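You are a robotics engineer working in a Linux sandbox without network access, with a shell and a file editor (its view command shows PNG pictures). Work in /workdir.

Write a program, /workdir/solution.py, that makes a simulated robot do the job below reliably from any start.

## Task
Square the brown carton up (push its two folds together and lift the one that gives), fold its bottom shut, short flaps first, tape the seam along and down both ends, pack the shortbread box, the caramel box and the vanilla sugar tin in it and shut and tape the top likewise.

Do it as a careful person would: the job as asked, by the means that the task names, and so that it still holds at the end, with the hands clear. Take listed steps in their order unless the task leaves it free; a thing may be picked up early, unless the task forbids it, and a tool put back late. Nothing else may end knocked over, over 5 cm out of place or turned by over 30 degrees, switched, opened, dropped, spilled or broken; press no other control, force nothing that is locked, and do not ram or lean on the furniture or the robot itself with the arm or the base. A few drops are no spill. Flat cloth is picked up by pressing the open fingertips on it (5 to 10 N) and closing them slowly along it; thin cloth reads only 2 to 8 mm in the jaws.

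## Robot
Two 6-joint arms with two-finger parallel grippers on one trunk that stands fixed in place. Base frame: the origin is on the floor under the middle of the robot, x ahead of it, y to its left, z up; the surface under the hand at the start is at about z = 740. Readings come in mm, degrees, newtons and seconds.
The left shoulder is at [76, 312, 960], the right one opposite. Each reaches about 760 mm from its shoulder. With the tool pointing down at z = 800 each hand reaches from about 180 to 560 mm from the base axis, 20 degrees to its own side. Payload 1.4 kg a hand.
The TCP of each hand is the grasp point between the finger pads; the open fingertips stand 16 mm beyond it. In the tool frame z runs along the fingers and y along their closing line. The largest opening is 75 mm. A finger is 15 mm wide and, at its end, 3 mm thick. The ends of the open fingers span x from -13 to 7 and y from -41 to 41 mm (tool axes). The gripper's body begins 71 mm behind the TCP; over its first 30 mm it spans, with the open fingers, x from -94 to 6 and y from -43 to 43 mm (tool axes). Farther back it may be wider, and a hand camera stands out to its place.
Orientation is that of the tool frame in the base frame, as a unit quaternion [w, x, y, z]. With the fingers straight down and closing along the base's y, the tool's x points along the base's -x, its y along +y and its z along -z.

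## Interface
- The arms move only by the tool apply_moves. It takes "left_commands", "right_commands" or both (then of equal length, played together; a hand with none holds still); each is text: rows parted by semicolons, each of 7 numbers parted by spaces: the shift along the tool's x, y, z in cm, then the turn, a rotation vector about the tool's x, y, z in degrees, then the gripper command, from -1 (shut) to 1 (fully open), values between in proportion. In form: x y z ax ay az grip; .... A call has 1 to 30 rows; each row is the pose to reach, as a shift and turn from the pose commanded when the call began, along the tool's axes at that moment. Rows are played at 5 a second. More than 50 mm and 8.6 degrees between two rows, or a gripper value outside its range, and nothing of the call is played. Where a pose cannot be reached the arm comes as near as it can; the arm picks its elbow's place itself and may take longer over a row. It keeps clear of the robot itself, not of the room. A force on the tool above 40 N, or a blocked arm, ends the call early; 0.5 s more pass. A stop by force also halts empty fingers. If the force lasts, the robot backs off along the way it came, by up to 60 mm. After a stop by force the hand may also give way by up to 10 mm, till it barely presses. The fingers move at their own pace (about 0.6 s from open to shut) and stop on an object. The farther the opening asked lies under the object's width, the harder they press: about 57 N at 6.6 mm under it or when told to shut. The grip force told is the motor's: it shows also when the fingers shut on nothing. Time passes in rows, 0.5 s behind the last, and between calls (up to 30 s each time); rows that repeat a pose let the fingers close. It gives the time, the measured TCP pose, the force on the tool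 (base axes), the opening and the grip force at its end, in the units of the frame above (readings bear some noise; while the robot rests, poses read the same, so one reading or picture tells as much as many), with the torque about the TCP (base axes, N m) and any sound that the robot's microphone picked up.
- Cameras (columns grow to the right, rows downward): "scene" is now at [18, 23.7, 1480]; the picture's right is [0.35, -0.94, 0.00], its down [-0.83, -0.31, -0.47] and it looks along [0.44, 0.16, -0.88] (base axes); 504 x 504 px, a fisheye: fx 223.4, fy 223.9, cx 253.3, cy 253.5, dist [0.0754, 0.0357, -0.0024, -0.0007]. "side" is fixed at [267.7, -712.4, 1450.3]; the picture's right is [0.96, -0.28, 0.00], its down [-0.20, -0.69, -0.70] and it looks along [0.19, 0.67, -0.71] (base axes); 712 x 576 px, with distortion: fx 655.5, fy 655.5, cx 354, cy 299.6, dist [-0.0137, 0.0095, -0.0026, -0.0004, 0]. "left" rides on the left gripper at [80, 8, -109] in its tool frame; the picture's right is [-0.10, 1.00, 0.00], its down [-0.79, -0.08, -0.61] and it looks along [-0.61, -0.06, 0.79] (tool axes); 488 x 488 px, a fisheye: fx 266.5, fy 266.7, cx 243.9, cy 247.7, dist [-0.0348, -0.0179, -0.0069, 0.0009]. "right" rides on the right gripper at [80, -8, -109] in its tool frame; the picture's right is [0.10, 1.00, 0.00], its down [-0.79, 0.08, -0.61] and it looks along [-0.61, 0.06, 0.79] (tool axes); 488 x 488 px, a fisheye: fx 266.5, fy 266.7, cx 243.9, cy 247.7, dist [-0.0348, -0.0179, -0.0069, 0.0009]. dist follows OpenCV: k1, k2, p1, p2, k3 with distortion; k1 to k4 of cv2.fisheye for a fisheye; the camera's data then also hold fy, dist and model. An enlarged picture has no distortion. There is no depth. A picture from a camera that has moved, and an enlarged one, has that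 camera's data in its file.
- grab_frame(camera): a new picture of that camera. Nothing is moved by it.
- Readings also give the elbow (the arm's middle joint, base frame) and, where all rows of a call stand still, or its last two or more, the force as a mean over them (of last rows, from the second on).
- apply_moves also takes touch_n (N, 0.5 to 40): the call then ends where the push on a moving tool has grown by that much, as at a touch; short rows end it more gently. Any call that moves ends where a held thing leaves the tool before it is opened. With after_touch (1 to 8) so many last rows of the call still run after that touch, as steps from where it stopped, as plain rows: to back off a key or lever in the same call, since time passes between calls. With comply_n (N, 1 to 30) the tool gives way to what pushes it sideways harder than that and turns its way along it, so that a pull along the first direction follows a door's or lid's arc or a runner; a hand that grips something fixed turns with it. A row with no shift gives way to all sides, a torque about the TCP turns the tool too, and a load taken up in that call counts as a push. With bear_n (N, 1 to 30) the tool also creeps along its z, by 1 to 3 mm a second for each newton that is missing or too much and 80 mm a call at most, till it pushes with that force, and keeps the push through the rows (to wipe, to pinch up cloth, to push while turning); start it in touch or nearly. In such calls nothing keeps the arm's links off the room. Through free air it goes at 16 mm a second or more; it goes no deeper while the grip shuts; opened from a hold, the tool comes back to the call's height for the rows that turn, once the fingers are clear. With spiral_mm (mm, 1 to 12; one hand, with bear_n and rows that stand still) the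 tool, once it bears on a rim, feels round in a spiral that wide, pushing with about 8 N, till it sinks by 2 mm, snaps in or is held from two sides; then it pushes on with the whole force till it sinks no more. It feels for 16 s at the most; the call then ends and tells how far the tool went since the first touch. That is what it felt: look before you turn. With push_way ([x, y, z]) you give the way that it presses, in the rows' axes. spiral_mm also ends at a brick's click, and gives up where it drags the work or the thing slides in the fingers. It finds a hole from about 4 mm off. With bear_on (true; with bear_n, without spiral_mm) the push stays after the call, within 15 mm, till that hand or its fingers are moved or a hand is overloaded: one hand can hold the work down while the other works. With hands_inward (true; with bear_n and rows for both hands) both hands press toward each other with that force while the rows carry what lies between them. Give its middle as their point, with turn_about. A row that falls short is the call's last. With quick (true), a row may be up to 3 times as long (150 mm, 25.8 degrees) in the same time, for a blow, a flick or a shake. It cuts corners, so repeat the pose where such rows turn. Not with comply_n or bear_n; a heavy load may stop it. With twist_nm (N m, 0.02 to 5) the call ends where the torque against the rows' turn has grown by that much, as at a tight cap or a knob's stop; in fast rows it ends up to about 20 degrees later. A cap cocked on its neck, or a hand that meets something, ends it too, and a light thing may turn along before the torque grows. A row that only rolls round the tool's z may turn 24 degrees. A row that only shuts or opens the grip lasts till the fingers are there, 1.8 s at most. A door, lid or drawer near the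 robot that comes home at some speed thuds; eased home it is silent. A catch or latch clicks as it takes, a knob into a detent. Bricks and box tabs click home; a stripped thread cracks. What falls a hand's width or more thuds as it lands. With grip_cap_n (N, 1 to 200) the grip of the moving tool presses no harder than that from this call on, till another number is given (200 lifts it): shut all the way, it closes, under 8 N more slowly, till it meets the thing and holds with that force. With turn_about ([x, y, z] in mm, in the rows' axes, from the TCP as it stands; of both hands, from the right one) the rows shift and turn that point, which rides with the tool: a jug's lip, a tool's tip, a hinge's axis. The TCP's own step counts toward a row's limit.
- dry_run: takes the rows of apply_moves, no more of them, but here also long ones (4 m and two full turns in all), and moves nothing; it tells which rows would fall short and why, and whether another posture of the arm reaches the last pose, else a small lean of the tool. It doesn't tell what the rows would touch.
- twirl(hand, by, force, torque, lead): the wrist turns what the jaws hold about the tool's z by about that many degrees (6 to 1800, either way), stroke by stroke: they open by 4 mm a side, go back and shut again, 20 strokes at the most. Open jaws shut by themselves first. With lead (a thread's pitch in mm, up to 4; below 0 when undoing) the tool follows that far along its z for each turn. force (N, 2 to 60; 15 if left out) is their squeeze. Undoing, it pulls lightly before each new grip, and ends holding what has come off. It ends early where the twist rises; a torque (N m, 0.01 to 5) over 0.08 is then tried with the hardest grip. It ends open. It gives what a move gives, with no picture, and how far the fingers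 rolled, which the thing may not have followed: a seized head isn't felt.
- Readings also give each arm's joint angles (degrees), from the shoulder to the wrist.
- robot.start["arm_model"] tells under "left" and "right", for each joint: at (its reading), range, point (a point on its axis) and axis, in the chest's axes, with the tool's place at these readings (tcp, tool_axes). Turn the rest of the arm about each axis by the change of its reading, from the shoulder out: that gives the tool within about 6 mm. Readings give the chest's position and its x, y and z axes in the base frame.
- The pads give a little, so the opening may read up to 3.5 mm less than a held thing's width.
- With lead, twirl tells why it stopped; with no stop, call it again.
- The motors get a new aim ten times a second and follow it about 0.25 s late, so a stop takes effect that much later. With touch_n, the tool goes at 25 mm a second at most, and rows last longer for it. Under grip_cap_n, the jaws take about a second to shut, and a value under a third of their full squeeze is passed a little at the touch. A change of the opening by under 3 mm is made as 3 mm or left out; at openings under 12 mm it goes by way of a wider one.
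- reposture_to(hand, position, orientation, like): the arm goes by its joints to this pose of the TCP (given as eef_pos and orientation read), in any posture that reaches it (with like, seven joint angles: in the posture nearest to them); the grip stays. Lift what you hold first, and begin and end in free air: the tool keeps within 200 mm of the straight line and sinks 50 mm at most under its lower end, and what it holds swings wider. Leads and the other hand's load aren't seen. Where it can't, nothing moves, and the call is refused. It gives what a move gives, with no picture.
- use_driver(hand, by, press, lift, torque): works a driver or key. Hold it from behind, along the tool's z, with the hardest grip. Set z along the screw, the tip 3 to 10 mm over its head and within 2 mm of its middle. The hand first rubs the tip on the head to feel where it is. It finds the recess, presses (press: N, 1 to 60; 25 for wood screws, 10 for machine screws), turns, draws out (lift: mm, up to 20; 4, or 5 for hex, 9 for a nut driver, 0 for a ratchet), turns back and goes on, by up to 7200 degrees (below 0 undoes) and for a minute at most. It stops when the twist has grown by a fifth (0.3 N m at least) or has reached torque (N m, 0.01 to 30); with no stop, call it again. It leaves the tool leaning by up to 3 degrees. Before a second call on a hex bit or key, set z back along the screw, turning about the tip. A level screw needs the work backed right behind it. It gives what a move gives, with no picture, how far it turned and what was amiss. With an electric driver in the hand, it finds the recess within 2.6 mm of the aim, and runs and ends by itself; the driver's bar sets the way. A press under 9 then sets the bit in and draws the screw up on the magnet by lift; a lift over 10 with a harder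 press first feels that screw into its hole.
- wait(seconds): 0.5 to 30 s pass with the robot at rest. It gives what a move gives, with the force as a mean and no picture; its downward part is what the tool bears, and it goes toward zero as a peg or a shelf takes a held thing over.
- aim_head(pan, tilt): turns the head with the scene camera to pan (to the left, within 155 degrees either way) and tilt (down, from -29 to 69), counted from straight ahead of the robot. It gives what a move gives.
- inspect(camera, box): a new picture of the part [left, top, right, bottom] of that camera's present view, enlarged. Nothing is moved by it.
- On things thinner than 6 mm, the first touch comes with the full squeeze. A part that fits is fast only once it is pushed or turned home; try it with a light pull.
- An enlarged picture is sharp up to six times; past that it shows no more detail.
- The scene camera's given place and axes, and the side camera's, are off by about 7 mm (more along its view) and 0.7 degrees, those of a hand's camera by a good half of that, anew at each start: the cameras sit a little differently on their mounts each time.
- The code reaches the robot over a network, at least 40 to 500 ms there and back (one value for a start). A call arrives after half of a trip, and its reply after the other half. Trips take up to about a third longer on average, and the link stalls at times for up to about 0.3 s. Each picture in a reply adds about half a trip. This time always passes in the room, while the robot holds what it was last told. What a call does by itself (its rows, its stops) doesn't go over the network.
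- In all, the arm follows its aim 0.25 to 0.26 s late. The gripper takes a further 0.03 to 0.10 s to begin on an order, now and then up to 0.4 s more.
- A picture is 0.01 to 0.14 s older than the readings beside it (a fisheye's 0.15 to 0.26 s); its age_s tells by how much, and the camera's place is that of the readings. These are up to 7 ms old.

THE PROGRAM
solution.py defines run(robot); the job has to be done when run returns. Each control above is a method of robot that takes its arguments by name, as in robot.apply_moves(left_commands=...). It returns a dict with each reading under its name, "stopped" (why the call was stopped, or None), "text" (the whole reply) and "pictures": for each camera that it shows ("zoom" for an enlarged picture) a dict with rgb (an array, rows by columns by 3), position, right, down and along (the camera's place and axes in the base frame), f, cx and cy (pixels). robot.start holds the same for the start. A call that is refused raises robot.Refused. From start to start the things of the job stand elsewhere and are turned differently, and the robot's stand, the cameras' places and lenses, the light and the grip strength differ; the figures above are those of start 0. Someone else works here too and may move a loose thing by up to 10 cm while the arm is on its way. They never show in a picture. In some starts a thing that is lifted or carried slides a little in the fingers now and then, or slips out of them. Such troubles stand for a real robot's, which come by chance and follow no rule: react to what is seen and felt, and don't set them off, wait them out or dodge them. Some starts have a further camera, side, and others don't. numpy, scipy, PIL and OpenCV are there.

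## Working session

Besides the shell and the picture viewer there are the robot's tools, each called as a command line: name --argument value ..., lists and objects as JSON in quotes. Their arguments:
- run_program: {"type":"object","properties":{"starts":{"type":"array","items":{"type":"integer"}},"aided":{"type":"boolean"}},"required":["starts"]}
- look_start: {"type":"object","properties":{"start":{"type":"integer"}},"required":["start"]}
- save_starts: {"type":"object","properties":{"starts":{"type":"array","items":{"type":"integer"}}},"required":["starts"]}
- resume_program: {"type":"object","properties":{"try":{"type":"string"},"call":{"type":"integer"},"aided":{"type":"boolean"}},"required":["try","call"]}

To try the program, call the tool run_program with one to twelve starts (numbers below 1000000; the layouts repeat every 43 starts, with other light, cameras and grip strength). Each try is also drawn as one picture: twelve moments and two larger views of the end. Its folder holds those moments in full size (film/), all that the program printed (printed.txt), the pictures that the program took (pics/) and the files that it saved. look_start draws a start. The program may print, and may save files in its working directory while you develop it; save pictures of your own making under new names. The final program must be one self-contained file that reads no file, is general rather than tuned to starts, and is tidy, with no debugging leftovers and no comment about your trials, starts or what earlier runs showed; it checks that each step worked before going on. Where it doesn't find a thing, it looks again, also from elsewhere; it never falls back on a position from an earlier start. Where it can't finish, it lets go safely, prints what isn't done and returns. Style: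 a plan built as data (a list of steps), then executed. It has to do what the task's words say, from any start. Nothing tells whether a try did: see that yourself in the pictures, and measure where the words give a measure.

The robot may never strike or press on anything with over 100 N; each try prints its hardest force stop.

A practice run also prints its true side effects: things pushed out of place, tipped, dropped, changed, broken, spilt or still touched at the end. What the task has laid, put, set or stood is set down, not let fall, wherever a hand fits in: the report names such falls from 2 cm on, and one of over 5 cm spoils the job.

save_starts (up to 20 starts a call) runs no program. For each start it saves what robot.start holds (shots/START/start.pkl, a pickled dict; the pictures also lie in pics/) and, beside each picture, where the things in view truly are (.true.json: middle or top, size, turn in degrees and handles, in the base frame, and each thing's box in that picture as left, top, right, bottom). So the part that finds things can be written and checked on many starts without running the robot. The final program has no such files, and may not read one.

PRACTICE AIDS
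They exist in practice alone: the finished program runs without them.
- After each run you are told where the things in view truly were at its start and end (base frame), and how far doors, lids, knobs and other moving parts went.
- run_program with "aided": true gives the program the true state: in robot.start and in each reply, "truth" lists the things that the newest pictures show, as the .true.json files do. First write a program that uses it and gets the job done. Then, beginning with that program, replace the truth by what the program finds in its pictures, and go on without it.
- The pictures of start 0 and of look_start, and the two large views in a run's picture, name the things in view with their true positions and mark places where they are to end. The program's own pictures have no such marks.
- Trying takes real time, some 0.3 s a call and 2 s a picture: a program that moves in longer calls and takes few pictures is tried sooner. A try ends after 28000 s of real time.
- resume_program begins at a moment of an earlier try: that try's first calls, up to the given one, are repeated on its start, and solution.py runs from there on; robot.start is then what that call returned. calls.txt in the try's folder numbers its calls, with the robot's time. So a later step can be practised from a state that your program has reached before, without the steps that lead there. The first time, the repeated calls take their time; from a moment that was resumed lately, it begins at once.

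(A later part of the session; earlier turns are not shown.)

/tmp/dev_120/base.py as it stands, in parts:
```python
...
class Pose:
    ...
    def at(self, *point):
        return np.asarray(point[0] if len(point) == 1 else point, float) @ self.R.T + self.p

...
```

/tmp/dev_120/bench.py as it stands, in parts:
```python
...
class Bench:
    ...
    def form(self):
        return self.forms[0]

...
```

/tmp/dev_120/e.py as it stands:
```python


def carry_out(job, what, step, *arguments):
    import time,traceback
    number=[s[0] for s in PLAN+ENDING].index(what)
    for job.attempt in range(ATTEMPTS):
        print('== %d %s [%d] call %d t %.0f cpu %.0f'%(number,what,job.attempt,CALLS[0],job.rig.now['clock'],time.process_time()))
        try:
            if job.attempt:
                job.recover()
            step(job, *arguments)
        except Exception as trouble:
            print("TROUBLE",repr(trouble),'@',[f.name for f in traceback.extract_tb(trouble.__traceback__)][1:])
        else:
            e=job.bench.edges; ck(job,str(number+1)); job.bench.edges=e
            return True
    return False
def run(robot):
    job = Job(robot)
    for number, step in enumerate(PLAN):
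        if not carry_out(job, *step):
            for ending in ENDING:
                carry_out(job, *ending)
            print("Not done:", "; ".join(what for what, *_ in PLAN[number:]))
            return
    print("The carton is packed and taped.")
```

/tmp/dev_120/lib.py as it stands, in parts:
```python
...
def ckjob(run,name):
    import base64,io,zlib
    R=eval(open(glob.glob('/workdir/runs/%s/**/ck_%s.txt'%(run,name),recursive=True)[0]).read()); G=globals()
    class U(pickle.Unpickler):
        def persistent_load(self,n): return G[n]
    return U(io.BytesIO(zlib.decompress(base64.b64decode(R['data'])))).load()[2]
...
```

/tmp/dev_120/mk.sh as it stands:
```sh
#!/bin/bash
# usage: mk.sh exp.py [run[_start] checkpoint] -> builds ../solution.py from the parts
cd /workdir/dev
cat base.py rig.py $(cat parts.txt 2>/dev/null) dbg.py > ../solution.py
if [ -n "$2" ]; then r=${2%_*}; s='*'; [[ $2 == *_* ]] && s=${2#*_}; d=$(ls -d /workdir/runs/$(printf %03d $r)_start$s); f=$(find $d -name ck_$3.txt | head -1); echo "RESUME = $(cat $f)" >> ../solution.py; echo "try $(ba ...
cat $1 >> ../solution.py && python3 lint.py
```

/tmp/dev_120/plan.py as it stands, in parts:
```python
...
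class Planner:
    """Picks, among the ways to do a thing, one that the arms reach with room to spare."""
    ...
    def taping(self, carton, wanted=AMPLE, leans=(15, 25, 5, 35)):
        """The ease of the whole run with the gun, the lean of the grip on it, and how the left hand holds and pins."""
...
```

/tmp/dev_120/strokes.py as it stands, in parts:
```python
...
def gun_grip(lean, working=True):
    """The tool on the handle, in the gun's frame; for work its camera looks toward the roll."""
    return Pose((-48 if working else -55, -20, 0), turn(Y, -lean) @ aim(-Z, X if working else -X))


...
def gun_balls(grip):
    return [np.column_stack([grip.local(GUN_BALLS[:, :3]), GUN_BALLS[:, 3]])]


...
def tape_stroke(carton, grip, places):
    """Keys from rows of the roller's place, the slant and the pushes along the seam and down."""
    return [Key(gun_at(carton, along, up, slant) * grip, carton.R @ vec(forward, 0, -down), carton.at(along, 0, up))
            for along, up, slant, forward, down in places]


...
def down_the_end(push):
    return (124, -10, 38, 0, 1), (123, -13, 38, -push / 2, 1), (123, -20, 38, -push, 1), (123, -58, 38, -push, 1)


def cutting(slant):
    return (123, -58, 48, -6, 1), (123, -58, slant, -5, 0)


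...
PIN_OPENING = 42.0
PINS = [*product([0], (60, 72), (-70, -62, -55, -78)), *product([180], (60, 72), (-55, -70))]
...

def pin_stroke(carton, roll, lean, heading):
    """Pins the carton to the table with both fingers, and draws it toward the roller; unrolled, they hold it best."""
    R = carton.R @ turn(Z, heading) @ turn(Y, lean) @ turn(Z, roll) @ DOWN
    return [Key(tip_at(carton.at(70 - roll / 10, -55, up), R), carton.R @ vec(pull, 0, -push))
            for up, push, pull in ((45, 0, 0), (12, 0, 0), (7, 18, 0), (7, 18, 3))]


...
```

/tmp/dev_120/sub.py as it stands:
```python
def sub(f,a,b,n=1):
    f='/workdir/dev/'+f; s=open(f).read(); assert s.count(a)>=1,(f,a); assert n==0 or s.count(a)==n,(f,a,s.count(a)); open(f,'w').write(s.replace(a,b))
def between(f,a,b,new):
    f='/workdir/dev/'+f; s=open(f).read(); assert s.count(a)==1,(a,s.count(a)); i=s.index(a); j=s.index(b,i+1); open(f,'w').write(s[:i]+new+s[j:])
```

```bash
cd /workdir/dev; head -c 29000 job.py
```

```text
# ---------------------------------------------------------------- the steps

class Job:
    """The steps of the job. Each can be begun anew after it went wrong, and checks its outcome."""

    def __init__(self, robot):
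        self.rig = Rig(robot)
        self.bench = Bench(self.rig)
        self.planner = Planner(self.bench)
        self.held, self.gun_home = dict.fromkeys(HANDS), None
        self.attempt = self.stalls = 0

    def calibrate(self):
        self.bench.calibrate()

    def survey(self):
        self.bench.survey()

    def approach(self, plan):
        """Takes hands to where their strokes on the carton begin, and anew if it has been moved meanwhile."""
        def go_there():
            for hand, keys in strokes.items():
                self.rig.travel(hand, poses_of(keys)[0])

        for attempt in range(4):
            planned, strokes = self.bench.carton, plan(self.bench.carton)
            go_there()
            if np.all(np.array(planned.gap(self.bench.find_carton())) < (5, 3)):
                go_there()
                return strokes
        raise Trouble("the carton does not stay in its place")

    def hover(self, hand, pose, grip, look):
        """Takes a hand over a thing and looks from there, until the thing lies where the hand expects it."""
        for attempt in range(4):
            self.rig.travel(hand, reaching(pose * grip)[0])
            expected, pose = pose, look()
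            if np.all(np.array(expected.gap(pose)) < (12, 8)):
                self.rig.travel(hand, reaching(pose * grip)[0])
                return pose
        raise Trouble("the thing does not stay in its place")

    def hold(self, hand, name=None, grip=None, balls=np.zeros((0, 4)), load=None):
        """Notes what a hand holds, if anything."""
        self.held[hand], self.rig.carried[hand], self.rig.load[hand] = name and (name, grip), balls, load

    # Squaring the carton up

    def make_room(self):
        """Slides the flat carton to where a finger fits beside each of its folds."""
        rig, bench, planner = self.rig, self.bench, self.planner
        for attempt in range(3):
            flat = bench.carton
            goal = planner.flat_place(flat)
            if goal is flat:
                return
            how = planner.best(product((0, 30, -40), (20, 10, 0, 35)), lambda *how: planner.both(drag_strokes(flat, goal, *how)))[1]
            rig.move(self.approach(lambda flat: drag_strokes(flat, goal, *how)), step=6)
            bench.expect(bench.form._replace(pose=goal))
            bench.aside(*HANDS)
            bench.find_carton(30)

    def plant(self, hand, how):
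        """Sets a fingertip on the table beside a fold; it is there when it stands lower than on the carton."""
        def touch(gap):
            rig.go(hand, rig.sent[hand].moved(max(0, TABLE + 25 - rig.tip(hand)[2]) * Z),
                   beside_fold(flat, hand, gap, 22, *how), step=12)
            rig.go(hand, Key(beside_fold(flat, hand, gap, -4, *how), -4 * Z), step=6, hold=1)
            return rig.tip(hand)[2]

        rig, flat = self.rig, self.bench.carton
        top = touch(-25)
        for gap in (8, 13, 4, 19, 0):
            level = touch(gap)
            print('   plant',hand,gap,'%.1f %.1f'%(top,level))
            if level < top - 3.5:
                return rig.correct(hand, (TABLE - level) * Z)
        raise Trouble("no room for a finger beside the carton's %s fold" % hand)

    def squeeze(self):
        """Pushes the flat carton's folds together and lifts the one that gives."""
        def plan(flat):
            hows.append(self.planner.squeezing(flat)[1])
            return squeeze_strokes(flat, *hows[-1])

        def span():
            left, right = (flat.pose.local(rig.tip(hand)) for hand in HANDS)
            print('   sq',fm(left),fm(right),fm(rig.force('left')@flat.pose.R),fm(rig.force('right')@flat.pose.R),'%.0f'%np.linalg.norm(left-right),end=''); state('',('lw',))
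            if left[1] - right[1] < 335 or left[2] > 8:
                raise Trouble("a finger has slipped off its fold")
            return np.linalg.norm(left - right)

        rig, bench, hows = self.rig, self.bench, []
        if bench.form.skew > 15:
            return
        rig.set_jaws(0, *HANDS)
        self.make_room()
        strokes = self.approach(plan)
        for hand in HANDS:
            self.plant(hand, hows[-1])
        flat, spans = bench.form, []
        bench.expect(*(flat._replace(skew=skew) for skew in (42, 2, 18, 24, 30, 36, 48, 54, 60)))
        for stage, step in ((1, 3), (2, 8)):
            rig.move({hand: [keys[stage]] for hand, keys in strokes.items()}, step=step)
            spans.append(span())
        for push in (21, 25):
            for force, angle in ((14, 4), (push, 6), (18, 16), (8, 30)):
                keys = squeeze_keys(flat.pose, *hows[-1], force, angle)
                rig.move({hand: [aim_of(hand, key, SIDEWAYS_LEAD)] for hand, key in keys.items()}, step=8, hold=2)
                spans.append(span())
            if spans[-1] < spans[1] - 6:
                break
        else:
            rig.move({hand: keys[2:0:-1] for hand, keys in strokes.items()}, step=8)
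            raise Trouble("the carton's folds do not give")
        rig.move({hand: keys[4:] for hand, keys in strokes.items()}, step=9)
        bench.aside(*HANDS)
        bench.find_carton()
        if bench.form.skew < 15:
            raise Trouble("the carton has stayed flat")

    def square(self):
        """Tips the leaning walls over until they stay upright."""
        def plan(tube):
            hows.append(self.planner.overturning(tube, bench.form.skew)[1])
            return overturn_strokes(tube, bench.form.skew, *hows[-1])[0]

        rig, bench, hows = self.rig, self.bench, []
        for attempt in range(2):
            if bench.form.skew >= 82:
                return
            rig.set_jaws(0, *HANDS)
            strokes, leaning = self.approach(plan), bench.form
            _, away, over = overturn_strokes(leaning.pose, leaning.skew, *hows[-1])
            slid = leaning.pose.along(0, -hows[-1][0], 0)
            bench.expect(*(Form(slid, leaning.size, skew) for skew in (90, 30, 38, 46, 54, 62, *range(70, 112, 4))))
            rig.move(strokes, step=9)
            rig.go("left", away, away.pose.moved(130 * Z + 60 * Y))
            rig.go("right", *over[:2], step=7)
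            rig.call("wait", seconds=15)
            rig.go("right", *over[2:], step=9)
            bench.aside(*HANDS)
            bench.find_carton(30)
        if not 74 <= bench.form.skew <= 106:
            raise Trouble("the carton is not square")

    # Turning and moving the carton

    def carry(self, strokes, *outcomes):
        """Pinches a flap, takes the carton along by it and lets go."""
        rig, ((hand, keys),) = self.rig, strokes.items()
        rig.go(hand, *keys[1:3], step=10)
        rig.set_jaws(0, hand)
        rig.go(hand, keys[3], step=7, hold=3)
        if not 0.5 < rig.opening(hand) < 7:
            raise Trouble("the flap is not between the fingers")
        self.bench.expect(*outcomes)
        rig.go(hand, *keys[4:-1], step=12)
        rig.grip(hand, 30)
        rig.go(hand, keys[-1], step=12)

    def stand_up(self, height):
        """Raises the lying carton by its upper flap and stands it, with that end up, where it is needed."""
        def plan(lying):
            ease, (place, hand, grip, bend, sag) = planner.raising(lying, height, goal)
            if ease < -5:
                raise Trouble("the carton's flap is out of reach")
            places.append(place)
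            rig.set_jaws(PINCH_OPENING, hand)
            return {hand: pinch_stroke(raising(lying, place, height, bend, sag), 3, grip)}

        rig, bench, planner, places = self.rig, self.bench, self.planner, []
        if not bench.form.flaps:
            goal = planner.sealing_place(TALL) if height == TALL else planner.packing_place(list(GOODS))
            strokes, lying = self.approach(plan), bench.form
            standing = Form(places[-1], height, lying.skew, (0, 0, 0, -8))
            self.carry(strokes, standing, lying)
            bench.expect(*(standing._replace(skew=skew) for skew in (range(74, 103, 4) if height == TALL else [90])), lying)
            bench.aside(*strokes)
            bench.find_carton(35, 15)
        if not bench.form.flaps:
            raise Trouble("the carton has not stood up")
        for side in range(4):
            bench.measure_flap(side, range(-30, 16, 2))
        print('   flaps',bench.form.flaps,bench.form.skew)

    def tow(self, strokes, start, goal):
        """Presses on a thing and slides it; the soft arms are led on by as much as they lag."""
        rig = self.rig
        rig.move({hand: keys[1:3] for hand, keys in strokes.items()}, step=7)
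        wanted = {hand: goal.at(start.local(rig.tip(hand))) for hand in strokes}
        rig.move({hand: keys[3:] for hand, keys in strokes.items()}, step=7)
        for attempt in range(3):
            lags = {hand: (wanted[hand] - rig.tip(hand)) * (1, 1, 0) for hand in strokes}
            print('   tow lag',[fm(l) for l in lags.values()]); show(rig,'tow',list(strokes),True)
            if max(map(np.linalg.norm, lags.values())) < 5:
                break
            rig.move({hand: [rig.sent[hand].moved(np.clip(lag, -12, 12))] for hand, lag in lags.items()}, step=5)
        ends = {hand: Pose(rig.pose(hand).p, keys[3].pose.R) for hand, keys in strokes.items()}
        rig.move({hand: [Key(end, -4 * Z), end.moved(35 * Z), end.moved(75 * Z)] for hand, end in ends.items()}, step=9)

    def slide(self, goal):
        """Slides the standing carton to a goal: by a long flap while one is upright, else by pressing on it."""
        def plan(carton):
            aimed = goal.moved((goal.p - carton.p) * SLIDE_LAG / max(SLIDE_LAG, carton.gap(goal)[0]))
            ease, opening, strokes = (planner.pinching(sliding(carton, aimed), upright) if upright
                                      else planner.towing(carton, aimed, is_shut(bench.form), self.stalls))
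            if ease < BARELY:
                raise Trouble("the carton is out of reach")
            rig.set_jaws(opening, *strokes)
            goals.append(aimed)
            return strokes

        def remaining():
            return np.dot(bench.carton.gap(goal), (1, 2))

        rig, bench, planner, goals = self.rig, self.bench, self.planner, []
        upright = [side for side in (1, 3) if bench.form.flaps[side] < 20]
        strokes, before = self.approach(plan), remaining()
        self.stalls += 1
        if upright:
            self.carry(strokes, bench.form._replace(pose=goal), bench.form)
        else:
            start = bench.carton
            bench.expect(*(bench.form._replace(pose=start.blend(goal, share)) for share in (0.5, 1, 0)))
            self.tow(strokes, start, goals[-1])
        bench.aside(*strokes)
        bench.find_carton(30, 15)
        if remaining() < 0.7 * before:
            self.stalls = 0

    def shift(self, ease, better):
        """Brings the standing carton to a better place, unless a step is easy enough where it is."""
        bench = self.bench
        for wanted in (7, ENOUGH, 0):
            present = ease(bench.carton)
            if present >= wanted:
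                return
            goal = better()
            if np.all(np.array(goal.gap(bench.carton)) < ((14, 4) if present >= ENOUGH else (8, 2))):
                break
            self.slide(goal)
        if ease(bench.carton) < BARELY:
            raise Trouble("the carton is out of reach")

    def lay_down(self):
        """Clamps the carton's ends between the hands and rolls it over: its open end then faces the robot, or is up."""
        def plan(carton):
            path = rolling(ground(carton), place, follow)
            ease, hows = planner.clamping(path)
            if ease < 0:
                raise Trouble("the carton's ends are out of reach")
            return {hand: clamp_stroke(hand, path, *hows[hand]) for hand in HANDS}

        def ease_at(carton):
            return min(planner.clamping(rolling(ground(carton), ground(carton), 65)[:2])[0], max(0, 127 - carton.yaw))

        rig, bench, planner = self.rig, self.bench, self.planner
        if not is_shut(bench.form):
            return
        self.shift(ease_at, lambda: planner.rolling_place(bench.carton))
        place, follow = planner.rolling(ground(bench.carton), planner.packing_place(list(GOODS)))[1]
        rig.set_jaws(0, *HANDS)
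        strokes = self.approach(plan)
        upright = Form(flat_pose(*place.p[:2], TABLE + SHORT, place.yaw + 90), SHORT, 90, (0,) * 4)
        unrolled = bench.form._replace(pose=bench.carton.blend(upright.pose.moved((TALL - SHORT) * Z), 0.5))
        bench.expect(Form(place, TALL + CARD, 90), upright, unrolled)
        for first, last in ((0, 5), (5, 6), (6, 7), (7, 10), (10, 12)):
            rig.move({hand: keys[first:last] for hand, keys in strokes.items()}, step=8)
            show(rig,'clamp',HANDS,True)
        bench.aside(*HANDS)
        bench.find_carton(50, 18)
        if is_shut(bench.form):
            raise Trouble("the carton has not rolled over")

    # Folding

    def spread(self, side):
        """Bends an upright long flap outward, if a hand reaches it: one that leans in stops the short flaps."""
        def pinching(carton, bend):
            return planner.pinching(spreading(carton, bend), [side])

        rig, bench, planner = self.rig, self.bench, self.planner
        ease, (bend,) = planner.best(zip((32, 22)), lambda bend: pinching(bench.carton, bend)[0], ENOUGH)
        if ease < BARELY:
            return
        rig.set_jaws(PINCH_OPENING, *HANDS)
        strokes = self.approach(lambda carton: pinching(carton, bend)[2])
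        self.carry(strokes, with_flaps(bench.form, -6, side))
        bench.aside(*strokes)
        bench.find_carton(30, 15)
        print('   spread',side,bend,'%.0f'%ease,list(strokes)); state()

    def fold(self, side):
        """Folds a flap in, and again if it springs back too far."""
        def plan(carton):
            hand, *how = planner.folding(carton, side)[1]
            rig.set_jaws(0, hand)
            return {hand: fold_stroke(carton, side, min(bench.form.flaps[side], 50), *how)}

        def ease(carton):
            return planner.sealing(carton, range(side, 4, 2)) if long else planner.folding(carton, side, 7)[0]

        rig, bench, planner, long = self.rig, self.bench, self.planner, side % 2
        usual, seconds = ((62, 0.5), (53, 25))[long]
        for attempt in range(2):
            if bench.form.flaps[side] >= 50:
                return
            self.shift(ease, lambda: planner.sealing_place(bench.form.size))
            for beside in (1, 3):
                if not long and bench.form.flaps[beside] >= LEANING:
                    self.spread(beside)
            (hand, keys), = self.approach(plan).items()
            folded = with_flaps(bench.form, usual, side)
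            unfolded = bench.form if long else with_flaps(bench.form, LEANING, 1, 3)
            bench.expect(folded, unfolded, with_flaps(unfolded, usual / 2, side))
            rig.go(hand, keys[1], step=7)
            rig.go(hand, keys[2], step=8)
            rig.go(hand, *keys[3:], step=6)
            rig.call("wait", seconds=seconds)
            show(rig,'folded',[hand],True)
            tip, lag = rig.tip(hand), (rig.pose(hand).p - keys[-1].pose.p) * (long, long, 0)
            if long:
                rig.relax(hand)
            rig.go(hand, *(key.pose.moved(lag) for key in keys[7:3:-1]), keys[4].pose.moved(lag + 45 * Z), step=12)
            bench.expect(*(folded._replace(skew=skew) for skew in {folded.skew, (folded.skew + 90) / 2, 90}))
            bench.aside(hand)
            along, _, height = bench.find_carton().local(tip)
            if long:
                bench.measure_flap(side, range(-12, 68, 2))
            elif height < -8 and abs(along) < HALF[0] - 15:
                bench.measure_flap(side, range(50, 100, 2))
            elif bench.measure_flap(side, range(-12, 50, 2)) < 25:
                bench.expect(with_flaps(bench.form, LEANING, 1, 3))
            print('   rest',bench.form.flaps,bench.form.skew,'tip %.0f %.0f'%(along,height),fm(lag)); state()
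        if bench.form.flaps[side] < 45:
            raise Trouble("the flap does not stay down")

    def crimp(self, side):
        """Pinches a folded short flap far in, so that it stays level: one that stands proud jams the long flaps."""
        def plan(carton):
            hand, *how = planner.crimping(carton, side)[1]
            rig.set_jaws(75, hand)
            return {hand: crimp_stroke(carton, side, *how)}

        rig, bench, planner = self.rig, self.bench, self.planner
        if self.attempt > 1:
            bench.measure_flap(side, range(-12, 100, 3))
            self.fold(side)
        self.shift(lambda carton: planner.crimping(carton, side)[0] + 3, lambda: planner.sealing_place(bench.form.size))
        (hand, keys), = self.approach(plan).items()
        bench.expect(with_flaps(bench.form, 87, side), bench.form)
        rig.go(hand, *keys[1:3], step=7)
        show(rig,'level',[hand],True)
        rig.set_jaws(56, hand)
        rig.go(hand, keys[3], step=6)
        show(rig,'deep',[hand],True)
        for share in (1.0, 0.58, 0.58):
            depth = -bench.carton.local(rig.tip(hand))[2]
            rig.grip(hand, np.clip(share * depth + 1, 13, 45), grip_cap_n=18)
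            print('   d %.0f gf %.0f'%(depth,rig.now[hand+'_gripper_force']),end=''); show(rig,'',[hand],True)
        opening = rig.opening(hand)
        rig.call("wait", seconds=10)
        rig.grip(hand, 56, grip_cap_n=200)
        rig.go(hand, *poses_of(keys[2::-1]), step=12)
        bench.aside(hand)
        bench.find_carton()
        bench.measure_flap(side, range(40, 112, 3))
        print('   rest',bench.form.flaps,bench.form.skew); state()
        if depth < 0.8 * opening or bench.form.flaps[side] < 72:
            raise Trouble("the flap does not stay level")

    # The tape gun

    def hold_gun(self, grip):
        self.hold("right", "gun", grip, gun_balls(grip)[0], (GUN_WEIGHT, grip.local(GUN_CENTRE)))

    def take_gun(self, grip):
        """Takes the gun by its handle and lifts it."""
        rig, bench = self.rig, self.bench
        rig.set_jaws(55, "right")
        gun = self.hover("right", bench.gun, grip, lambda: bench.find_gun(hand="right"))
        self.gun_home = self.gun_home or gun
        rig.go("right", *reaching(gun * grip), step=12, hold=1)
        if not 15 < rig.grip("right", 0, 5, grip_cap_n=200) < 30:
            raise Trouble("the tape gun's handle is not between the fingers")
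        del bench.boxes["gun"]
        self.hold_gun(grip)
        rig.go("right", *lifting(gun * grip), step=10)

    def measure_grip(self):
        """Sees how the gun sits in the hand by now."""
        if self.rig.opening("right") < 10:
            raise Trouble("the tape gun has slipped out")
        score, grip = true_grip(Edges(self.rig.glance("right")), self.rig.pose("right"), self.held["right"][1])
        print('    grip %.2f moved %s'%(score,fm(grip.gap(self.held["right"][1]))))
        if score > 0.5:
            self.hold_gun(grip)
        return self.held["right"][1]

    def lay_gun(self, place):
        rig = self.rig
        rig.travel("right", lifting(place * self.held["right"][1])[1])
        pose = place * self.measure_grip()
        rig.go("right", lifting(pose)[0], pose.moved(6 * Z), step=6)
        self.hold("right")
        self.bench.note_gun(place)
        rig.go("right", pose, step=3, hold=1)
        rig.grip("right", 55)
        rig.go("right", reaching(pose)[0], step=12)

    def move_gun(self, place):
        self.take_gun(*self.planner.gun_moving(self.bench.gun, place)[1])
        self.lay_gun(place)
        self.bench.aside("right", wide=True)

    def return_gun(self):
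        for slack in ((20, 12), (30, 18), (38, 24)):
            if self.gun_home is None or np.all(np.array(self.bench.find_gun().gap(self.gun_home)) < slack):
                return
            self.move_gun(self.gun_home)
        raise Trouble("the tape gun is not back in its place")

    # Taping

    def roll(self, places, step=5):
        """Takes the gun's roller through some places. Tells whether tape was heard to come off the roll up to the end."""
        self.rig.heard.clear()
        self.rig.go("right", *tape_stroke(self.bench.carton, self.held["right"][1], places), step=step)
        print('   roll',places[-1],''.join(w[0] for w in self.rig.heard),roller(self))
        return [sound for sound in self.rig.heard if sound in ("rip", "snap")][-1:] == ["rip"]

    def turn_on_to_the_top(self):
        """Takes the roller from the right end over its edge, and higher if it catches there."""
        def progress():
            return self.bench.carton.local(self.rig.pose("right").at(self.held["right"][1].local(GUN_ROLLER)))[0]

        self.measure_grip()
        wall = progress()
        for lift in (0, 10, 20):
            self.roll(round_the_edge(lift)[lift > 0:])
            if progress() > wall + 8:
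                break
            self.measure_grip()
        self.roll(ON_TO_THE_TOP)

    def start_tape(self, lean):
        """Holds the long flaps down, and runs tape up the right end and on to them."""
        def plan(carton):
            ease, how = self.planner.taping(carton, 10, [lean])
            if ease < BARELY - 3:
                raise Trouble("the carton is out of the gun's reach")
            hows.append(how)
            return {"right": tape_stroke(carton, self.held["right"][1], up_the_end(0)), "left": hold_stroke(carton, *how[1])}

        rig, bench, hows = self.rig, self.bench, []
        rig.set_jaws(70, "left")
        holding, unsealed = self.approach(plan)["left"], bench.form
        for key, opening in zip(holding[1:], (70, 64, 44, 24)):
            rig.set_jaws(opening, "left")
            rig.go("left", key, step=6)
        show(rig,'hold',['left']); state(); print('   at',fm(bench.carton.local(rig.tip("left"))))
        _, across, height = bench.carton.local(rig.tip("left"))
        if abs(across) > 9 or not -8 < height < 10:
            raise Trouble("the left hand does not hold the long flaps down")
        self.measure_grip()
        if not any(self.roll(up_the_end(push)) for push in (5, 7, 9)):
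            raise Trouble("the tape does not stick to the right end")
        self.turn_on_to_the_top()
        bench.expect(with_flaps(unsealed, 90, 0, 1, 2, 3), unsealed)
        rig.go("left", holding[-1].pose, holding[-2].pose.moved(8 * Z), holding[0].pose.moved(75 * bench.carton.R[:, 0]), step=10)
        rig.set_jaws(PIN_OPENING, "left")
        bench.aside("left", wide=True)
        return pin_stroke(bench.carton, *hows[-1][2])

    def end_tape(self, pinning):
        """Runs the tape on along the seam, pins the carton, runs the tape down the left end and cuts it."""
        rig = self.rig
        self.measure_grip()
        self.roll(ALONG_THE_SEAM)
        rig.travel("left", pinning[0].pose)
        rig.go("left", *pinning[1:], step=7)
        self.measure_grip()
        self.roll(OVER_THE_EDGE)
        for push in (7, 9):
            if self.roll(down_the_end(push)):
                break
        for slant in (57, 68):
            self.roll(cutting(slant))
            if "snap" in rig.heard:
                break
        self.roll(OFF_THE_END, 12)
        rig.go("left", *pinning[1::-1], step=10)
        self.bench.aside("left", wide=True)

    def is_taped(self):
        """Whether the carton is seen shut, with the strip run out down its left end."""
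        return is_shut(self.bench.form) and self.bench.shows_tape(SEAM) and self.bench.shows_tape(LEFT_END)

    def tape(self):
        bench, planner = self.bench, self.planner
        if self.attempt and self.is_taped():
            return
        for long_side in (1, 3):
            self.fold(long_side)
        self.shift(lambda carton: planner.taping(carton, 10)[0], lambda: planner.sealing_place(bench.form.size))
        lean, wanted = planner.taping(bench.carton, 10)[1][0], 9 + self.attempt
        for enough in (wanted, ENOUGH):
            if planner.handling([bench.find_gun()], gun_grip(lean)) >= enough:
                break
            self.move_gun(*planner.parking(bench.gun, gun_grip(lean), wanted)[1])
        self.take_gun(gun_grip(lean))
        self.end_tape(self.start_tape(lean))
        self.lay_gun(bench.gun)
        bench.aside("right", wide=True)
        bench.find_carton(30, 15)
        if not self.is_taped():
            raise Trouble("the tape does not run along the seam and down both ends")

    # Packing

    def pick(self, hand, name, how):
        """Takes one of the goods and lifts it."""
        rig, bench = self.rig, self.bench
        pose, half = bench.boxes[name]
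        grip, seated = (goods_grip(2 * half, PACKING[name][0], *how[:n]) for n in (4, 2))
        rig.set_jaws(75, hand)
        pose = self.hover(hand, pose, grip, lambda: bench.refind_goods(name, hand))
        rig.go(hand, *reaching(pose * grip), step=10, hold=1)
        rig.grip(hand, 0, 7, grip_cap_n=GOODS_SQUEEZE)
        self.hold(hand, name, seated, goods_balls(2 * half, seated), (GOODS_WEIGHT, seated.local((0, 0, 0))))
        bench.boxes[name] = Pose(), half
        rig.go(hand, rig.sent[hand].moved(35 * Z), step=8)
        show(rig,'picked',[hand])
        if not -6 < rig.opening(hand) - 2 * half[1] < 5:
            raise Trouble("the %s is not between the fingers" % name)

    def release(self, hand, keys):
        """Sets down what a hand holds by the last keys of a stroke, and opens the fingers just enough."""
        rig = self.rig
        rig.go(hand, *keys[:-1], step=7)
        rig.load[hand] = None
        rig.go(hand, keys[-1], step=3, hold=1)
        show(rig,'down',[hand])
        self.hold(hand)
        rig.grip(hand, rig.opening(hand) + 12, grip_cap_n=200)

    def set_down(self, hand, place, grip):
        name, pose = self.held[hand][0], place * grip
        self.rig.travel(hand, pose.moved(45 * Z))
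        self.release(hand, [pose.moved(8 * Z), pose, Key(pose, -3 * Z)])
        self.bench.boxes[name] = place, self.bench.boxes[name][1]
        self.rig.set_jaws(75, hand)
        self.rig.go(hand, reaching(pose)[0], step=12)

    def draw_near(self, name):
        """Presses on one of the goods that lies too far off to be taken, and draws it toward the left arm."""
        ease, stroke, top, goal = self.planner.drawing(name)
        if ease < BARELY:
            raise Trouble("the %s is out of reach" % name)
        self.rig.set_jaws(25, "left")
        self.rig.travel("left", stroke[0].pose)
        self.tow({"left": stroke}, top, goal)
        self.bench.aside("left", wide=True)
        self.bench.find_goods(name)

    def relay(self, name):
        """The left hand brings one of the goods within the right one's reach, or at least nearer."""
        bench, planner = self.bench, self.planner
        place, half = bench.boxes[name]
        for steepest in (60, 45, 30):
            ease, how = planner.picking("left", name, place, steepest)
            further, spot = planner.relaying(name, how[1])
            print('   picking %.0f'%ease,how)
            if min(ease, further) >= 0:
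                break
        else:
            return self.draw_near(name)
        self.pick("left", name, how)
        self.set_down("left", spot[0], goods_grip(2 * half, PACKING[name][0], spot[1], how[1]))
        bench.aside("left", wide=True)

    def pack(self, name):
        def plan(carton):
            ease, keys = planner.packing(carton, name)
            if ease < BARELY:
                raise Trouble("the carton is out of reach")
            return {"right": keys}

        rig, bench, planner = self.rig, self.bench, self.planner
        if name in bench.unseen:
            self.approach(plan)
            if bench.in_carton(name):
                return bench.aside("right")
            bench.aside("right", wide=True)
        bench.find_goods(name)
        self.shift(lambda carton: planner.filling(carton, [name]) + 3, lambda: planner.packing_place([name]))
        for attempt in range(4):
            ease, how = planner.picking("right", name, bench.boxes[name][0])
            if ease >= ENOUGH + self.attempt * (attempt == 0):
                break
            self.relay(name)
        else:
            raise Trouble("the %s is out of the right arm's reach" % name)
        self.pick("right", name, how)
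        keys = self.approach(plan)["right"]
        rig.go("right", *keys[1:3], step=10)
        bench.unseen.add(name)
        self.release("right", keys[3:])
        rig.go("right", *keys[-3::-1], step=10)
        if not bench.in_carton(name):
            raise Trouble("the %s is not seen in the carton" % name)
        bench.aside("right")
        bench.find_carton()

    # 
```

```bash
cd /workdir/dev; tail -c +29001 job.py; cat final.py
```

```text
After a step went wrong

    def back_off(self, hand):
        """Takes the force off a hand, lets go of a flap, and draws the hand back and up out of the carton's way."""
        rig, bench = self.rig, self.bench
        if self.held[hand] and rig.grip(hand, 0, 7) < 10:
            name = self.held[hand][0]
            bench.unseen.add(name)
            if name in GOODS:
                bench.boxes[name] = flat_pose(*rig.tip(hand)[:2], TABLE, 0), bench.boxes[name][1]
            self.hold(hand)
        rig.relax(hand)
        if not self.held[hand]:
            rig.grip(hand, rig.opening(hand) + 12, grip_cap_n=200)
        for shift in (-30 * rig.sent[hand].R[:, 2], *[40 * Z] * 5):
            if clearance(rig.arm(hand), bench.boxes.values())[0] > 20 or margin(hand, rig.sent[hand].moved(shift)) < 0:
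                break
            rig.go(hand, rig.sent[hand].moved(shift), step=10)

    def put_away(self, hand):
        """Lays down whatever a hand still holds."""
        name, grip = self.held[hand]
        if name == "gun":
            return self.lay_gun(self.bench.gun)
        ease, (place,) = self.planner.best(zip(self.planner.free_spots(name)), lambda place: self.planner.ease(
            hand, reaching(place * grip), 75, ignore=[name]), 5)
        self.set_down(hand, place, grip)

    def recover(self):
        """Frees the hands, takes them away, and looks at the carton and the gun anew."""
        for hand in HANDS:
            self.back_off(hand)
        for hand in HANDS:
            if self.held[hand]:
                self.put_away(hand)
            self.bench.aside(hand, wide=True)
        if "low" not in self.bench.boxes:
            self.bench.find_carton(60, 25)
            if "gun" not in self.bench.boxes:
                self.bench.find_gun(self.rig.look())

    def finish(self):
        self.bench.aside(*HANDS, wide=True)


# ---------------------------------------------------------------- the plan

def closing(end):
    return [("fold the %s's left short flap" % end, Job.fold, 0),
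            ("fold the %s's right short flap" % end, Job.fold, 2),
            ("pinch the %s's left short flap level" % end, Job.crimp, 0),
            ("pinch the %s's right short flap level" % end, Job.crimp, 2),
            ("fold the %s's near long flap" % end, Job.fold, 1),
            ("fold the %s's far long flap" % end, Job.fold, 3),
            ("tape the %s along and down both ends" % end, Job.tape)]


PLAN = [("calibrate the arms and cameras", Job.calibrate),
        ("find the things", Job.survey),
        ("push the carton's folds together", Job.squeeze),
        ("square the carton up", Job.square),
        ("stand it bottom up", Job.stand_up, TALL),
        *closing("bottom"),
        ("roll it on to its side", Job.lay_down),
        ("stand it on its bottom", Job.stand_up, SHORT),
        *[("pack the %s" % name, Job.pack, name) for name in GOODS],
        *closing("top"),
        ("put the tape gun back", Job.return_gun),
        ("take the hands clear", Job.finish)]
ENDING = [("let go", Job.recover), *PLAN[-2:]]
ATTEMPTS = 7


def carry_out(job, what, step, *arguments):
    """Does a step, and begins it anew after trouble. Tells whether it has worked out."""
    for job.attempt in range(ATTEMPTS):
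        try:
            if job.attempt:
                job.recover()
            step(job, *arguments)
            return True
        except Exception as trouble:
            print("Trying to %s: %s" % (what, trouble))
    return False


def run(robot):
    job = Job(robot)
    for number, step in enumerate(PLAN):
        if not carry_out(job, *step):
            for ending in ENDING:
                carry_out(job, *ending)
            print("Not done:", "; ".join(what for what, *_ in PLAN[number:]))
            return
    print("The carton is packed and taped.")
```

```bash
cd /workdir/dev; cat rig.py
```

```text
# ---------------------------------------------------------------- motion

class Trouble(Exception):
    """A step did not work out."""


Key = namedtuple("Key", "pose force point", defaults=(None, None))
Key.__doc__ = "A tool pose at which a point of the tool (the fingertip, if none is given) exerts a force."


def other(hand):
    return "left" if hand == "right" else "right"


def tip_at(point, R):
    return Pose(point - TIP * R[:, 2], R)


def aim_of(hand, key, lead=LEAD):
    """The pose to command for a pose or a key."""
    if isinstance(key, Pose) or key.force is None:
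        return key if isinstance(key, Pose) else key.pose
    return pressing(hand, key.pose, key.force, key.pose.at(0, 0, TIP) if key.point is None else key.point, lead)


class Rig:
    """The robot, moved by true poses in the base frame."""

    def __init__(self, robot):
        self.robot = robot
        self.now = dict(robot.start)
        self.bias, self.head_fix, self.head = {h: Bias(h) for h in HANDS}, Pose(), None
        self.told = {h: self.read(h) for h in HANDS}
        self.sent = {h: self.pose(h) for h in HANDS}
        self.jaw = {h: min(1.0, self.opening(h) / 37.5 - 1) for h in HANDS}
        self.carried = {h: np.zeros((0, 4)) for h in HANDS}
        self.load = {h: None for h in HANDS}
        self.adrift = {h: False for h in HANDS}
        self.boxes = {}
        self.heard = []
        self.dice = np.random.default_rng(0)

    def call(self, name, **arguments):
        reply = getattr(self.robot, name)(**arguments)
        self.now.update(reply)
        self.heard += [word.strip() for row in reply["text"].splitlines() if row.startswith("heard:")
                       for word in row[6:].split(",")]
        for hand in HANDS:
            if hand + " hand" in (reply.get("stopped") or ""):
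                self.halted(hand)
        return reply

    def halted(self, hand):
        """After a stop, the hand's aim is about where it has got to."""
        self.told[hand], self.sent[hand], self.adrift[hand] = self.read(hand), self.pose(hand), True

    def read(self, hand):
        w, x, y, z = self.now[hand + "_orientation"]
        return Pose(self.now[hand + "_eef_pos"], Rotation.from_quat([x, y, z, w]).as_matrix())

    def pose(self, hand):
        return self.bias[hand].true(self.read(hand))

    def tip(self, hand):
        return self.pose(hand).at(0, 0, TIP)

    def force(self, hand):
        return np.array(self.now[hand + "_contact_force"], float)

    def opening(self, hand):
        return self.now[hand + "_opening"]

    def adopt(self, biases, head_fix):
        self.bias, self.head_fix = biases, head_fix
        self.sent = {h: biases[h].true(self.told[h]) for h in HANDS}

    def correct(self, hand, shift):
        """Takes the hand to lie by a shift off where it was thought to be."""
        self.bias[hand].base = self.bias[hand].base.moved(shift)
        self.sent[hand] = self.sent[hand].moved(shift)

    def look(self, point=None, radius=None):
        """The head's whole picture, or an enlarged one of the room around a point."""
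        if point is None:
            view = self.head = View(self.call("grab_frame", camera="scene")["pictures"]["scene"])
        else:
            half = radius * self.head.f[0] / np.linalg.norm(point - self.head.pose.p)
            middle = np.clip(self.head.project(point), half, vec(*self.head.clear.shape[::-1]) - half)
            box = [int(v) for v in (*(middle - half), *(middle + half))]
            view = View(self.call("inspect", camera="scene", box=box)["pictures"]["zoom"])
        view.pose = self.head_fix * view.pose
        for hand in HANDS:
            centres, radii = self.arm(hand)
            view.hide(centres[0], radii)
        return view

    def snapshot(self, hand):
        """A hand camera's picture, with the camera's place as told."""
        self.call("wait", seconds=0.5)
        return View(self.call("grab_frame", camera=hand)["pictures"][hand])

    def glance(self, hand):
        """A hand camera's picture, with the camera's true place and the gripper left out."""
        view = self.snapshot(hand)
        view.pose = self.bias[hand].camera(self.read(hand), view.pose)
        balls = hand_balls(self.opening(hand))[:20]
        view.hide(self.pose(hand).at(balls[:, :3]), balls[:, 3])
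        return view

    def command(self, hand, pose):
        """What the motors are told, so that the tool and its load come to a pose."""
        if self.load[hand] is not None:
            weight, point = self.load[hand]
            pose = pressing(hand, pose, weight * Z, pose.at(point))
        return self.bias[hand].read(pose)

    def play(self, rows, **options):
        """Plays equally long lists of poses, one for each hand. Tells why it stopped early."""
        for first in range(0, len(next(iter(rows.values()))), 30):
            told = {h: [self.command(h, pose) for pose in poses[first:first + 30]] for h, poses in rows.items()}
            commands = {h + "_commands": "; ".join(
                "%.3f %.3f %.3f %.3f %.3f %.3f %.3f" % (*(step.p / 10), *rotvec(step.R), self.jaw[h])
                for step in (self.told[h].inv() * pose for pose in poses)) for h, poses in told.items()}
            reply = self.call("apply_moves", **commands, **options)
            stopped = reply["stopped"]
            short = [float(mm) for mm in re.findall(r"short by ([\d.]+) mm", reply["text"])]
            if max(short, default=0) > 15:
                stopped = stopped or "out of reach"
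            for hand, poses in rows.items():
                self.told[hand], self.sent[hand] = told[hand][-1], poses[first:first + 30][-1]
                self.adrift[hand] |= bool(short)
                if stopped:
                    self.halted(hand)
            if stopped:
                return stopped
        return None

    def move(self, ways, step=20.0, swing=5.0, hold=0, **options):
        """Straight lines through poses or keys; the hands reach their n-th ones together."""
        rows, at = {h: [] for h in ways}, {h: self.sent[h] for h in ways}
        for i in range(max(map(len, ways.values()))):
            goal = {h: aim_of(h, way[min(i, len(way) - 1)]) for h, way in ways.items()}
            n = max(1, math.ceil(np.max([np.divide(at[h].gap(goal[h]), (step, swing)) for h in ways]) - 1e-6))
            for h in ways:
                rows[h] += [at[h].blend(goal[h], (k + 1) / n) for k in range(n)]
            at = goal
        stopped = self.play({h: r + r[-1:] * hold for h, r in rows.items()}, **options)
        if stopped and "touch_n" not in options:
            raise Trouble("a move was stopped: %s" % stopped)
        return stopped

    def go(self, hand, *way, **options):
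        return self.move({hand: way}, **options)

    def relax(self, hand):
        """Takes the force off a hand where it is: the joints' aims go back to where the joints have got to."""
        aimed, reached = (joints_for(hand, pose) for pose in (self.sent[hand], self.pose(hand)))
        self.go(hand, *(tool_at(hand, q) for q in np.linspace(aimed, reached, 9)[1:]), step=30, swing=8)

    def set_jaws(self, width, *hands):
        """The opening that the hands take up during their next move."""
        for hand in hands:
            self.jaw[hand] = float(np.clip(width / 37.5 - 1, -1, 1))

    def grip(self, hand, width, rows=4, **options):
        self.set_jaws(width, hand)
        self.play({hand: [self.sent[hand]] * rows}, **options)
        return self.opening(hand)

    def arm(self, hand, q=None):
        opening = max(self.opening(hand), 37.5 * (self.jaw[hand] + 1))
        balls = np.vstack([hand_balls(opening), self.carried[hand]])
        return arm_balls(hand, joints_for(hand, self.pose(hand)) if q is None else q, balls)

    def route(self, hand, start, goal, wanted=30.0):
        """Postures from start to goal that keep clear of what is known to stand around."""
        neighbour = self.arm(other(hand))

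        def room(q):
            return clearance(self.arm(hand, q), self.boxes.values(), neighbour)

        def ways(bends):
            return np.clip(start + (goal - start) * t + humps @ bends, *(JOINT_RANGE + (5, -5)).T)

        t = np.linspace(0, 1, 25)[:, None]
        ends = np.minimum(room(np.array([start, goal])) - 3.0, wanted)
        weights = vec(3, 3, 2.5, 2, 1.5, 1)
        humps = np.hstack([np.sin(math.pi * t), np.sin(2 * math.pi * t) / 2, np.sin(3 * math.pi * t) / 3])
        need = np.minimum(wanted, np.minimum(ends[0] + 200 * t[:, 0], ends[1] + 200 * (1 - t[:, 0])))
        best, spread = np.zeros((3, 6)), 0.0
        for attempt in range(20):
            bends = best + spread * self.dice.normal(size=(60 if spread else 1, 3, 6))
            bends[0] = best
            q = ways(bends)
            lack = np.maximum(need - room(q.reshape(-1, 6)).reshape(len(q), -1), 0)
            cost = 10 * lack.sum(1) + np.linalg.norm(np.diff(q, axis=1) * weights, axis=-1).sum(1)
            k = np.argmin(cost)
            best, spread = bends[k], 18.0 * 0.9 ** attempt
            if lack[k].max() < 1.0 and attempt % 5 == 0:
                break
        if lack[k].max() > 15.0:
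            raise Trouble("no free way for the %s arm" % hand)
        return q[k]

    def travel(self, hand, goal):
        """Takes a hand through free air to a pose."""
        if margin(hand, goal) < 0:
            raise Trouble("out of the %s arm's reach" % hand)
        if np.all(np.array(self.sent[hand].gap(goal)) < 1.0):
            return
        way = self.route(hand, joints_for(hand, self.sent[hand]), joints_for(hand, goal))
        fine = np.column_stack([np.interp(np.linspace(0, 24, 241), np.arange(25), column) for column in way.T])
        poses = [tool_at(hand, q) for q in fine] + [goal]
        rows, last = [], self.sent[hand]
        for pose, following in zip(poses, poses[1:]):
            if np.any(np.array(last.gap(following)) > (36.0, 7.0)):
                rows.append(pose)
                last = pose
        self.go(hand, *rows, goal, step=45, swing=8)
        if self.adrift[hand] or self.pose(hand).gap(goal)[0] > 22:
            print('   anchor',hand,self.adrift[hand],fm(self.pose(hand).gap(goal)))
            self.anchor(hand)

    def anchor(self, hand):
        """Gives the motors their aim outright: after a move that fell short it is known only roughly."""
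        x, y, z, w = Rotation.from_matrix(self.told[hand].R).as_quat()
        try:
            self.call("reposture_to", hand=hand, position=self.told[hand].p.tolist(), orientation=[w, x, y, z],
                      like=list(self.now[hand + "_joint angles"]))
            self.adrift[hand] = False
        except self.robot.Refused:
            pass
```

```bash
cd /workdir/dev; cat > ed.py <<'EOF'
from sub import *
sub('strokes.py','''def pin_stroke(carton, roll, lean, heading):''','''def pin_stroke(carton, roll, lean, heading, along=70, across=-55):''')
sub('strokes.py','''carton.at(70 - roll / 10, -55, up)''','''carton.at(along - roll / 10, across, up)''')
EOF
python3 ed.py; ./mk.sh e.py; cat > tp.py <<'EOF'
from lib import *
import sys
for name,ck in (('120_start32','10'),('120_start33','10'),('120_start36','10'),('120_start35','10')):
    try: job=ckjob(name,ck)
    except Exception as e: print(name,e); continue
    P=Planner(job.bench); c=job.bench.carton
    ease,how=P.taping(c,10)
    print(name,c.p.round(),round(c.yaw),job.bench.form.flaps,'ease %.1f'%ease,how)
    grip=gun_grip(how[0]); last=down_the_end(7)+cutting(57)[1:]; both=("carton","gun")
    for spot in ((70,-55),(55,-48),(40,-55),(40,-45),(25,-48),(10,-55)):
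        out=[]
        for pin in PINS:
            st=pin_stroke(c,*pin,*spot)
            e=P.ease('left',st[:1]+st[-1:],PIN_OPENING,ignore=both)
            r=P.ease('right',tape_stroke(c,grip,last),22,gun_balls(grip),st[-1],ignore=both) if e>0 else -9
            out.append('%3.0f/%3.0f'%(e,r))
        print('  ',spot,' '.join(out))
print(PINS)
EOF
ls ../runs/120_start32 | head -30; timeout 60 python3 tp.py; grep -n "def ckjob" -A14 lib.py
```

```text
built
calls.txt
ck_1.txt
ck_10.txt
ck_11.txt
ck_2.txt
ck_25.txt
ck_26.txt
ck_27.txt
ck_3.txt
ck_4.txt
ck_5.txt
ck_6.txt
ck_7.txt
ck_8.txt
ck_9.txt
film
film.png
pics
printed.txt
solution.py
120_start32 [ 469. -174.  916.] 130 (103, 52, 100, -8) ease 10.9 (15, (50, 0), (0, 72, -62))
   (70, -55) -50/ -9   1/ 12   9/ 14 -50/ -9 -50/ -9  11/ 14   1/ 15 -50/ -9 -50/ -9 -50/ -9  15/  9 -50/ -9
   (55, -48) -50/ -9 -50/ -9   7/  9 -50/ -9 -50/ -9   6/ 10 -50/ -9 -50/ -9 -50/ -9 -50/ -9  15/  3 -50/ -9
   (40, -55) -50/ -9 -50/ -9   7/  8 -50/ -9 -50/ -9 -50/ -9 -50/ -9 -50/ -9 -50/ -9 -50/ -9   4/  0 -50/ -9
   (40, -45) -50/ -9 -50/ -9   5/  6 -50/ -9 -50/ -9 -50/ -9 -50/ -9 -50/ -9 -50/ -9 -50/ -9  10/ -2 -50/ -9
   (25, -48) -50/ -9 -50/ -9   4/  3 -50/ -9 -50/ -9 -50/ -9 -50/ -9 -50/ -9 -50/ -9 -50/ -9 -50/ -9 -50/ -9
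   (10, -55) -50/ -9 -50/ -9 -50/ -9 -50/ -9 -50/ -9 -50/ -9 -50/ -9 -50/ -9 -50/ -9 -50/ -9 -50/ -9 -50/ -9
120_start33 [ 466. -146.  916.] 128 (100, 52, 97, -6) ease 0.2 (25, (50, 0), (0, 72, -55))
   (70, -55) -50/ -9 -50/ -9  15/ -2 -50/ -9 -50/ -9 -50/ -9  15/  0 -50/ -9 -50/ -9 -50/ -9  15/ -9 -50/ -9
   (55, -48) -50/ -9 -50/ -9  15/ -6 -50/ -9 -50/ -9 -50/ -9  11/ -4 -50/ -9 -50/ -9 -50/ -9  15/-14 -50/ -9
   (40, -55) -50/ -9 -50/ -9  11/ -6 -50/ -9 -50/ -9 -50/ -9  11/ -4 -50/ -9 -50/ -9 -50/ -9   0/-15 -50/ -9
   (40, -45) -50/ -9 -50/ -9  14/-10 -50/ -9 -50/ -9 -50/ -9   8/ -8 -50/ -9 -50/ -9 -50/ -9   7/-18 -50/ -9
   (25, -48) -50/ -9 -50/ -9   5/-12 -50/ -9 -50/ -9 -50/ -9   6/ -9 -50/ -9 -50/ -9 -50/ -9 -50/ -9 -50/ -9
   (10, -55) -50/ -9 -50/ -9 -50/ -9 -50/ -9 -50/ -9 -50/ -9   6/ -9 -50/ -9 -50/ -9 -50/ -9 -50/ -9 -50/ -9
120_start36 [ 462. -147.  916.] 129 (91, 48, 100, 0) ease 5.6 (15, (50, 0), (0, 72, -55))
   (70, -55) -50/ -9   8/  3  15/  4 -50/ -9 -50/ -9  11/  5  10/  6 -50/ -9  10/-11 -50/ -9  15/ -1 -50/ -9
   (55, -48) -50/ -9   3/ -2  12/ -1 -50/ -9 -50/ -9   9/  1   6/  1 -50/ -9   2/-17 -50/ -9  15/ -7 -50/ -9
   (40, -55) -50/ -9 -50/ -9  12/ -2 -50/ -9 -50/ -9 -50/ -9   5/  0 -50/ -9 -50/ -9 -50/ -9  13/-10 -50/ -9
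   (40, -45) -50/ -9 -50/ -9  10/ -5 -50/ -9 -50/ -9   2/  1   3/ -3 -50/ -9 -50/ -9 -50/ -9  15/-12 -50/ -9
   (25, -48) -50/ -9 -50/ -9   9/ -6 -50/ -9 -50/ -9 -50/ -9   1/ -4 -50/ -9 -50/ -9 -50/ -9   6/-15 -50/ -9
   (10, -55) -50/ -9 -50/ -9   0/ -7 -50/ -9 -50/ -9 -50/ -9   1/ -4 -50/ -9 -50/ -9 -50/ -9 -50/ -9 -50/ -9
120_start35 [ 454. -139.  916.] 128 (103, 56, 97, -6) ease 2.4 (5, (50, 0), (0, 72, -62))
   (70, -55) -50/ -9   7/ -0  15/  0 -50/ -9 -50/ -9   8/  2  14/  1 -50/ -9  15/-14 -50/ -9  15/ -5 -50/ -9
   (55, -48) -50/ -9   7/ -5  15/ -5 -50/ -9 -50/ -9  11/ -2   9/ -3 -50/ -9   7/-21 -50/ -9  15/-11 -50/ -9
   (40, -55) -50/ -9 -50/ -9  15/ -6 -50/ -9 -50/ -9 -50/ -9   9/ -4 -50/ -9 -50/ -9 -50/ -9  15/-15 -50/ -9
   (40, -45) -50/ -9 -50/ -9  13/ -9 -50/ -9 -50/ -9   4/ -3   6/ -7 -50/ -9 -50/ -9 -50/ -9  15/-16 -50/ -9
   (25, -48) -50/ -9 -50/ -9  12/-11 -50/ -9 -50/ -9 -50/ -9   5/ -8 -50/ -9 -50/ -9 -50/ -9  11/-19 -50/ -9
   (10, -55) -50/ -9 -50/ -9   5/-10 -50/ -9 -50/ -9 -50/ -9   5/ -8 -50/ -9 -50/ -9 -50/ -9 -50/ -9 -50/ -9
[(0, 60, -70), (0, 60, -62), (0, 60, -55), (0, 60, -78), (0, 72, -70), (0, 72, -62), (0, 72, -55), (0, 72, -78), (180, 60, -55), (180, 60, -70), (180, 72, -55), (180, 72, -70)]
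28:def ckjob(run,name):
29-    import base64,io,zlib
30-    R=eval(open(glob.glob('/workdir/runs/%s/**/ck_%s.txt'%(run,name),recursive=True)[0]).read()); G=globals()
31-    class U(pickle.Unpickler):
32-        def persistent_load(self,n): return G[n]
33-    return U(io.BytesIO(zlib.decompress(base64.b64decode(R['data'])))).load()[2]
34-def nominal(hand):
35-    d=pickle.load(open('/workdir/shots/0/start.pkl','rb')); w,x,y,z=d[hand+'_orientation']
36-    return Pose(d[hand+'_eef_pos'],Rotation.from_quat([x,y,z,w]).as_matrix()).inv()*View(d['pictures'][hand]).pose
37-def truepic(job,n,k):
38-    f=glob.glob(rundir(n)+'/pics/%03d_*.png'%k)[0]; v=load(f); cam=f.split('_')[-1][:-4]
39-    if cam in HANDS:
40-        read=v.pose*nominal(cam).inv(); v.pose=job.rig.bias[cam].camera(read,v.pose); v.tool=job.rig.bias[cam].true(read)
41-    else: v.pose=job.rig.head_fix*v.pose
42-    return v
```

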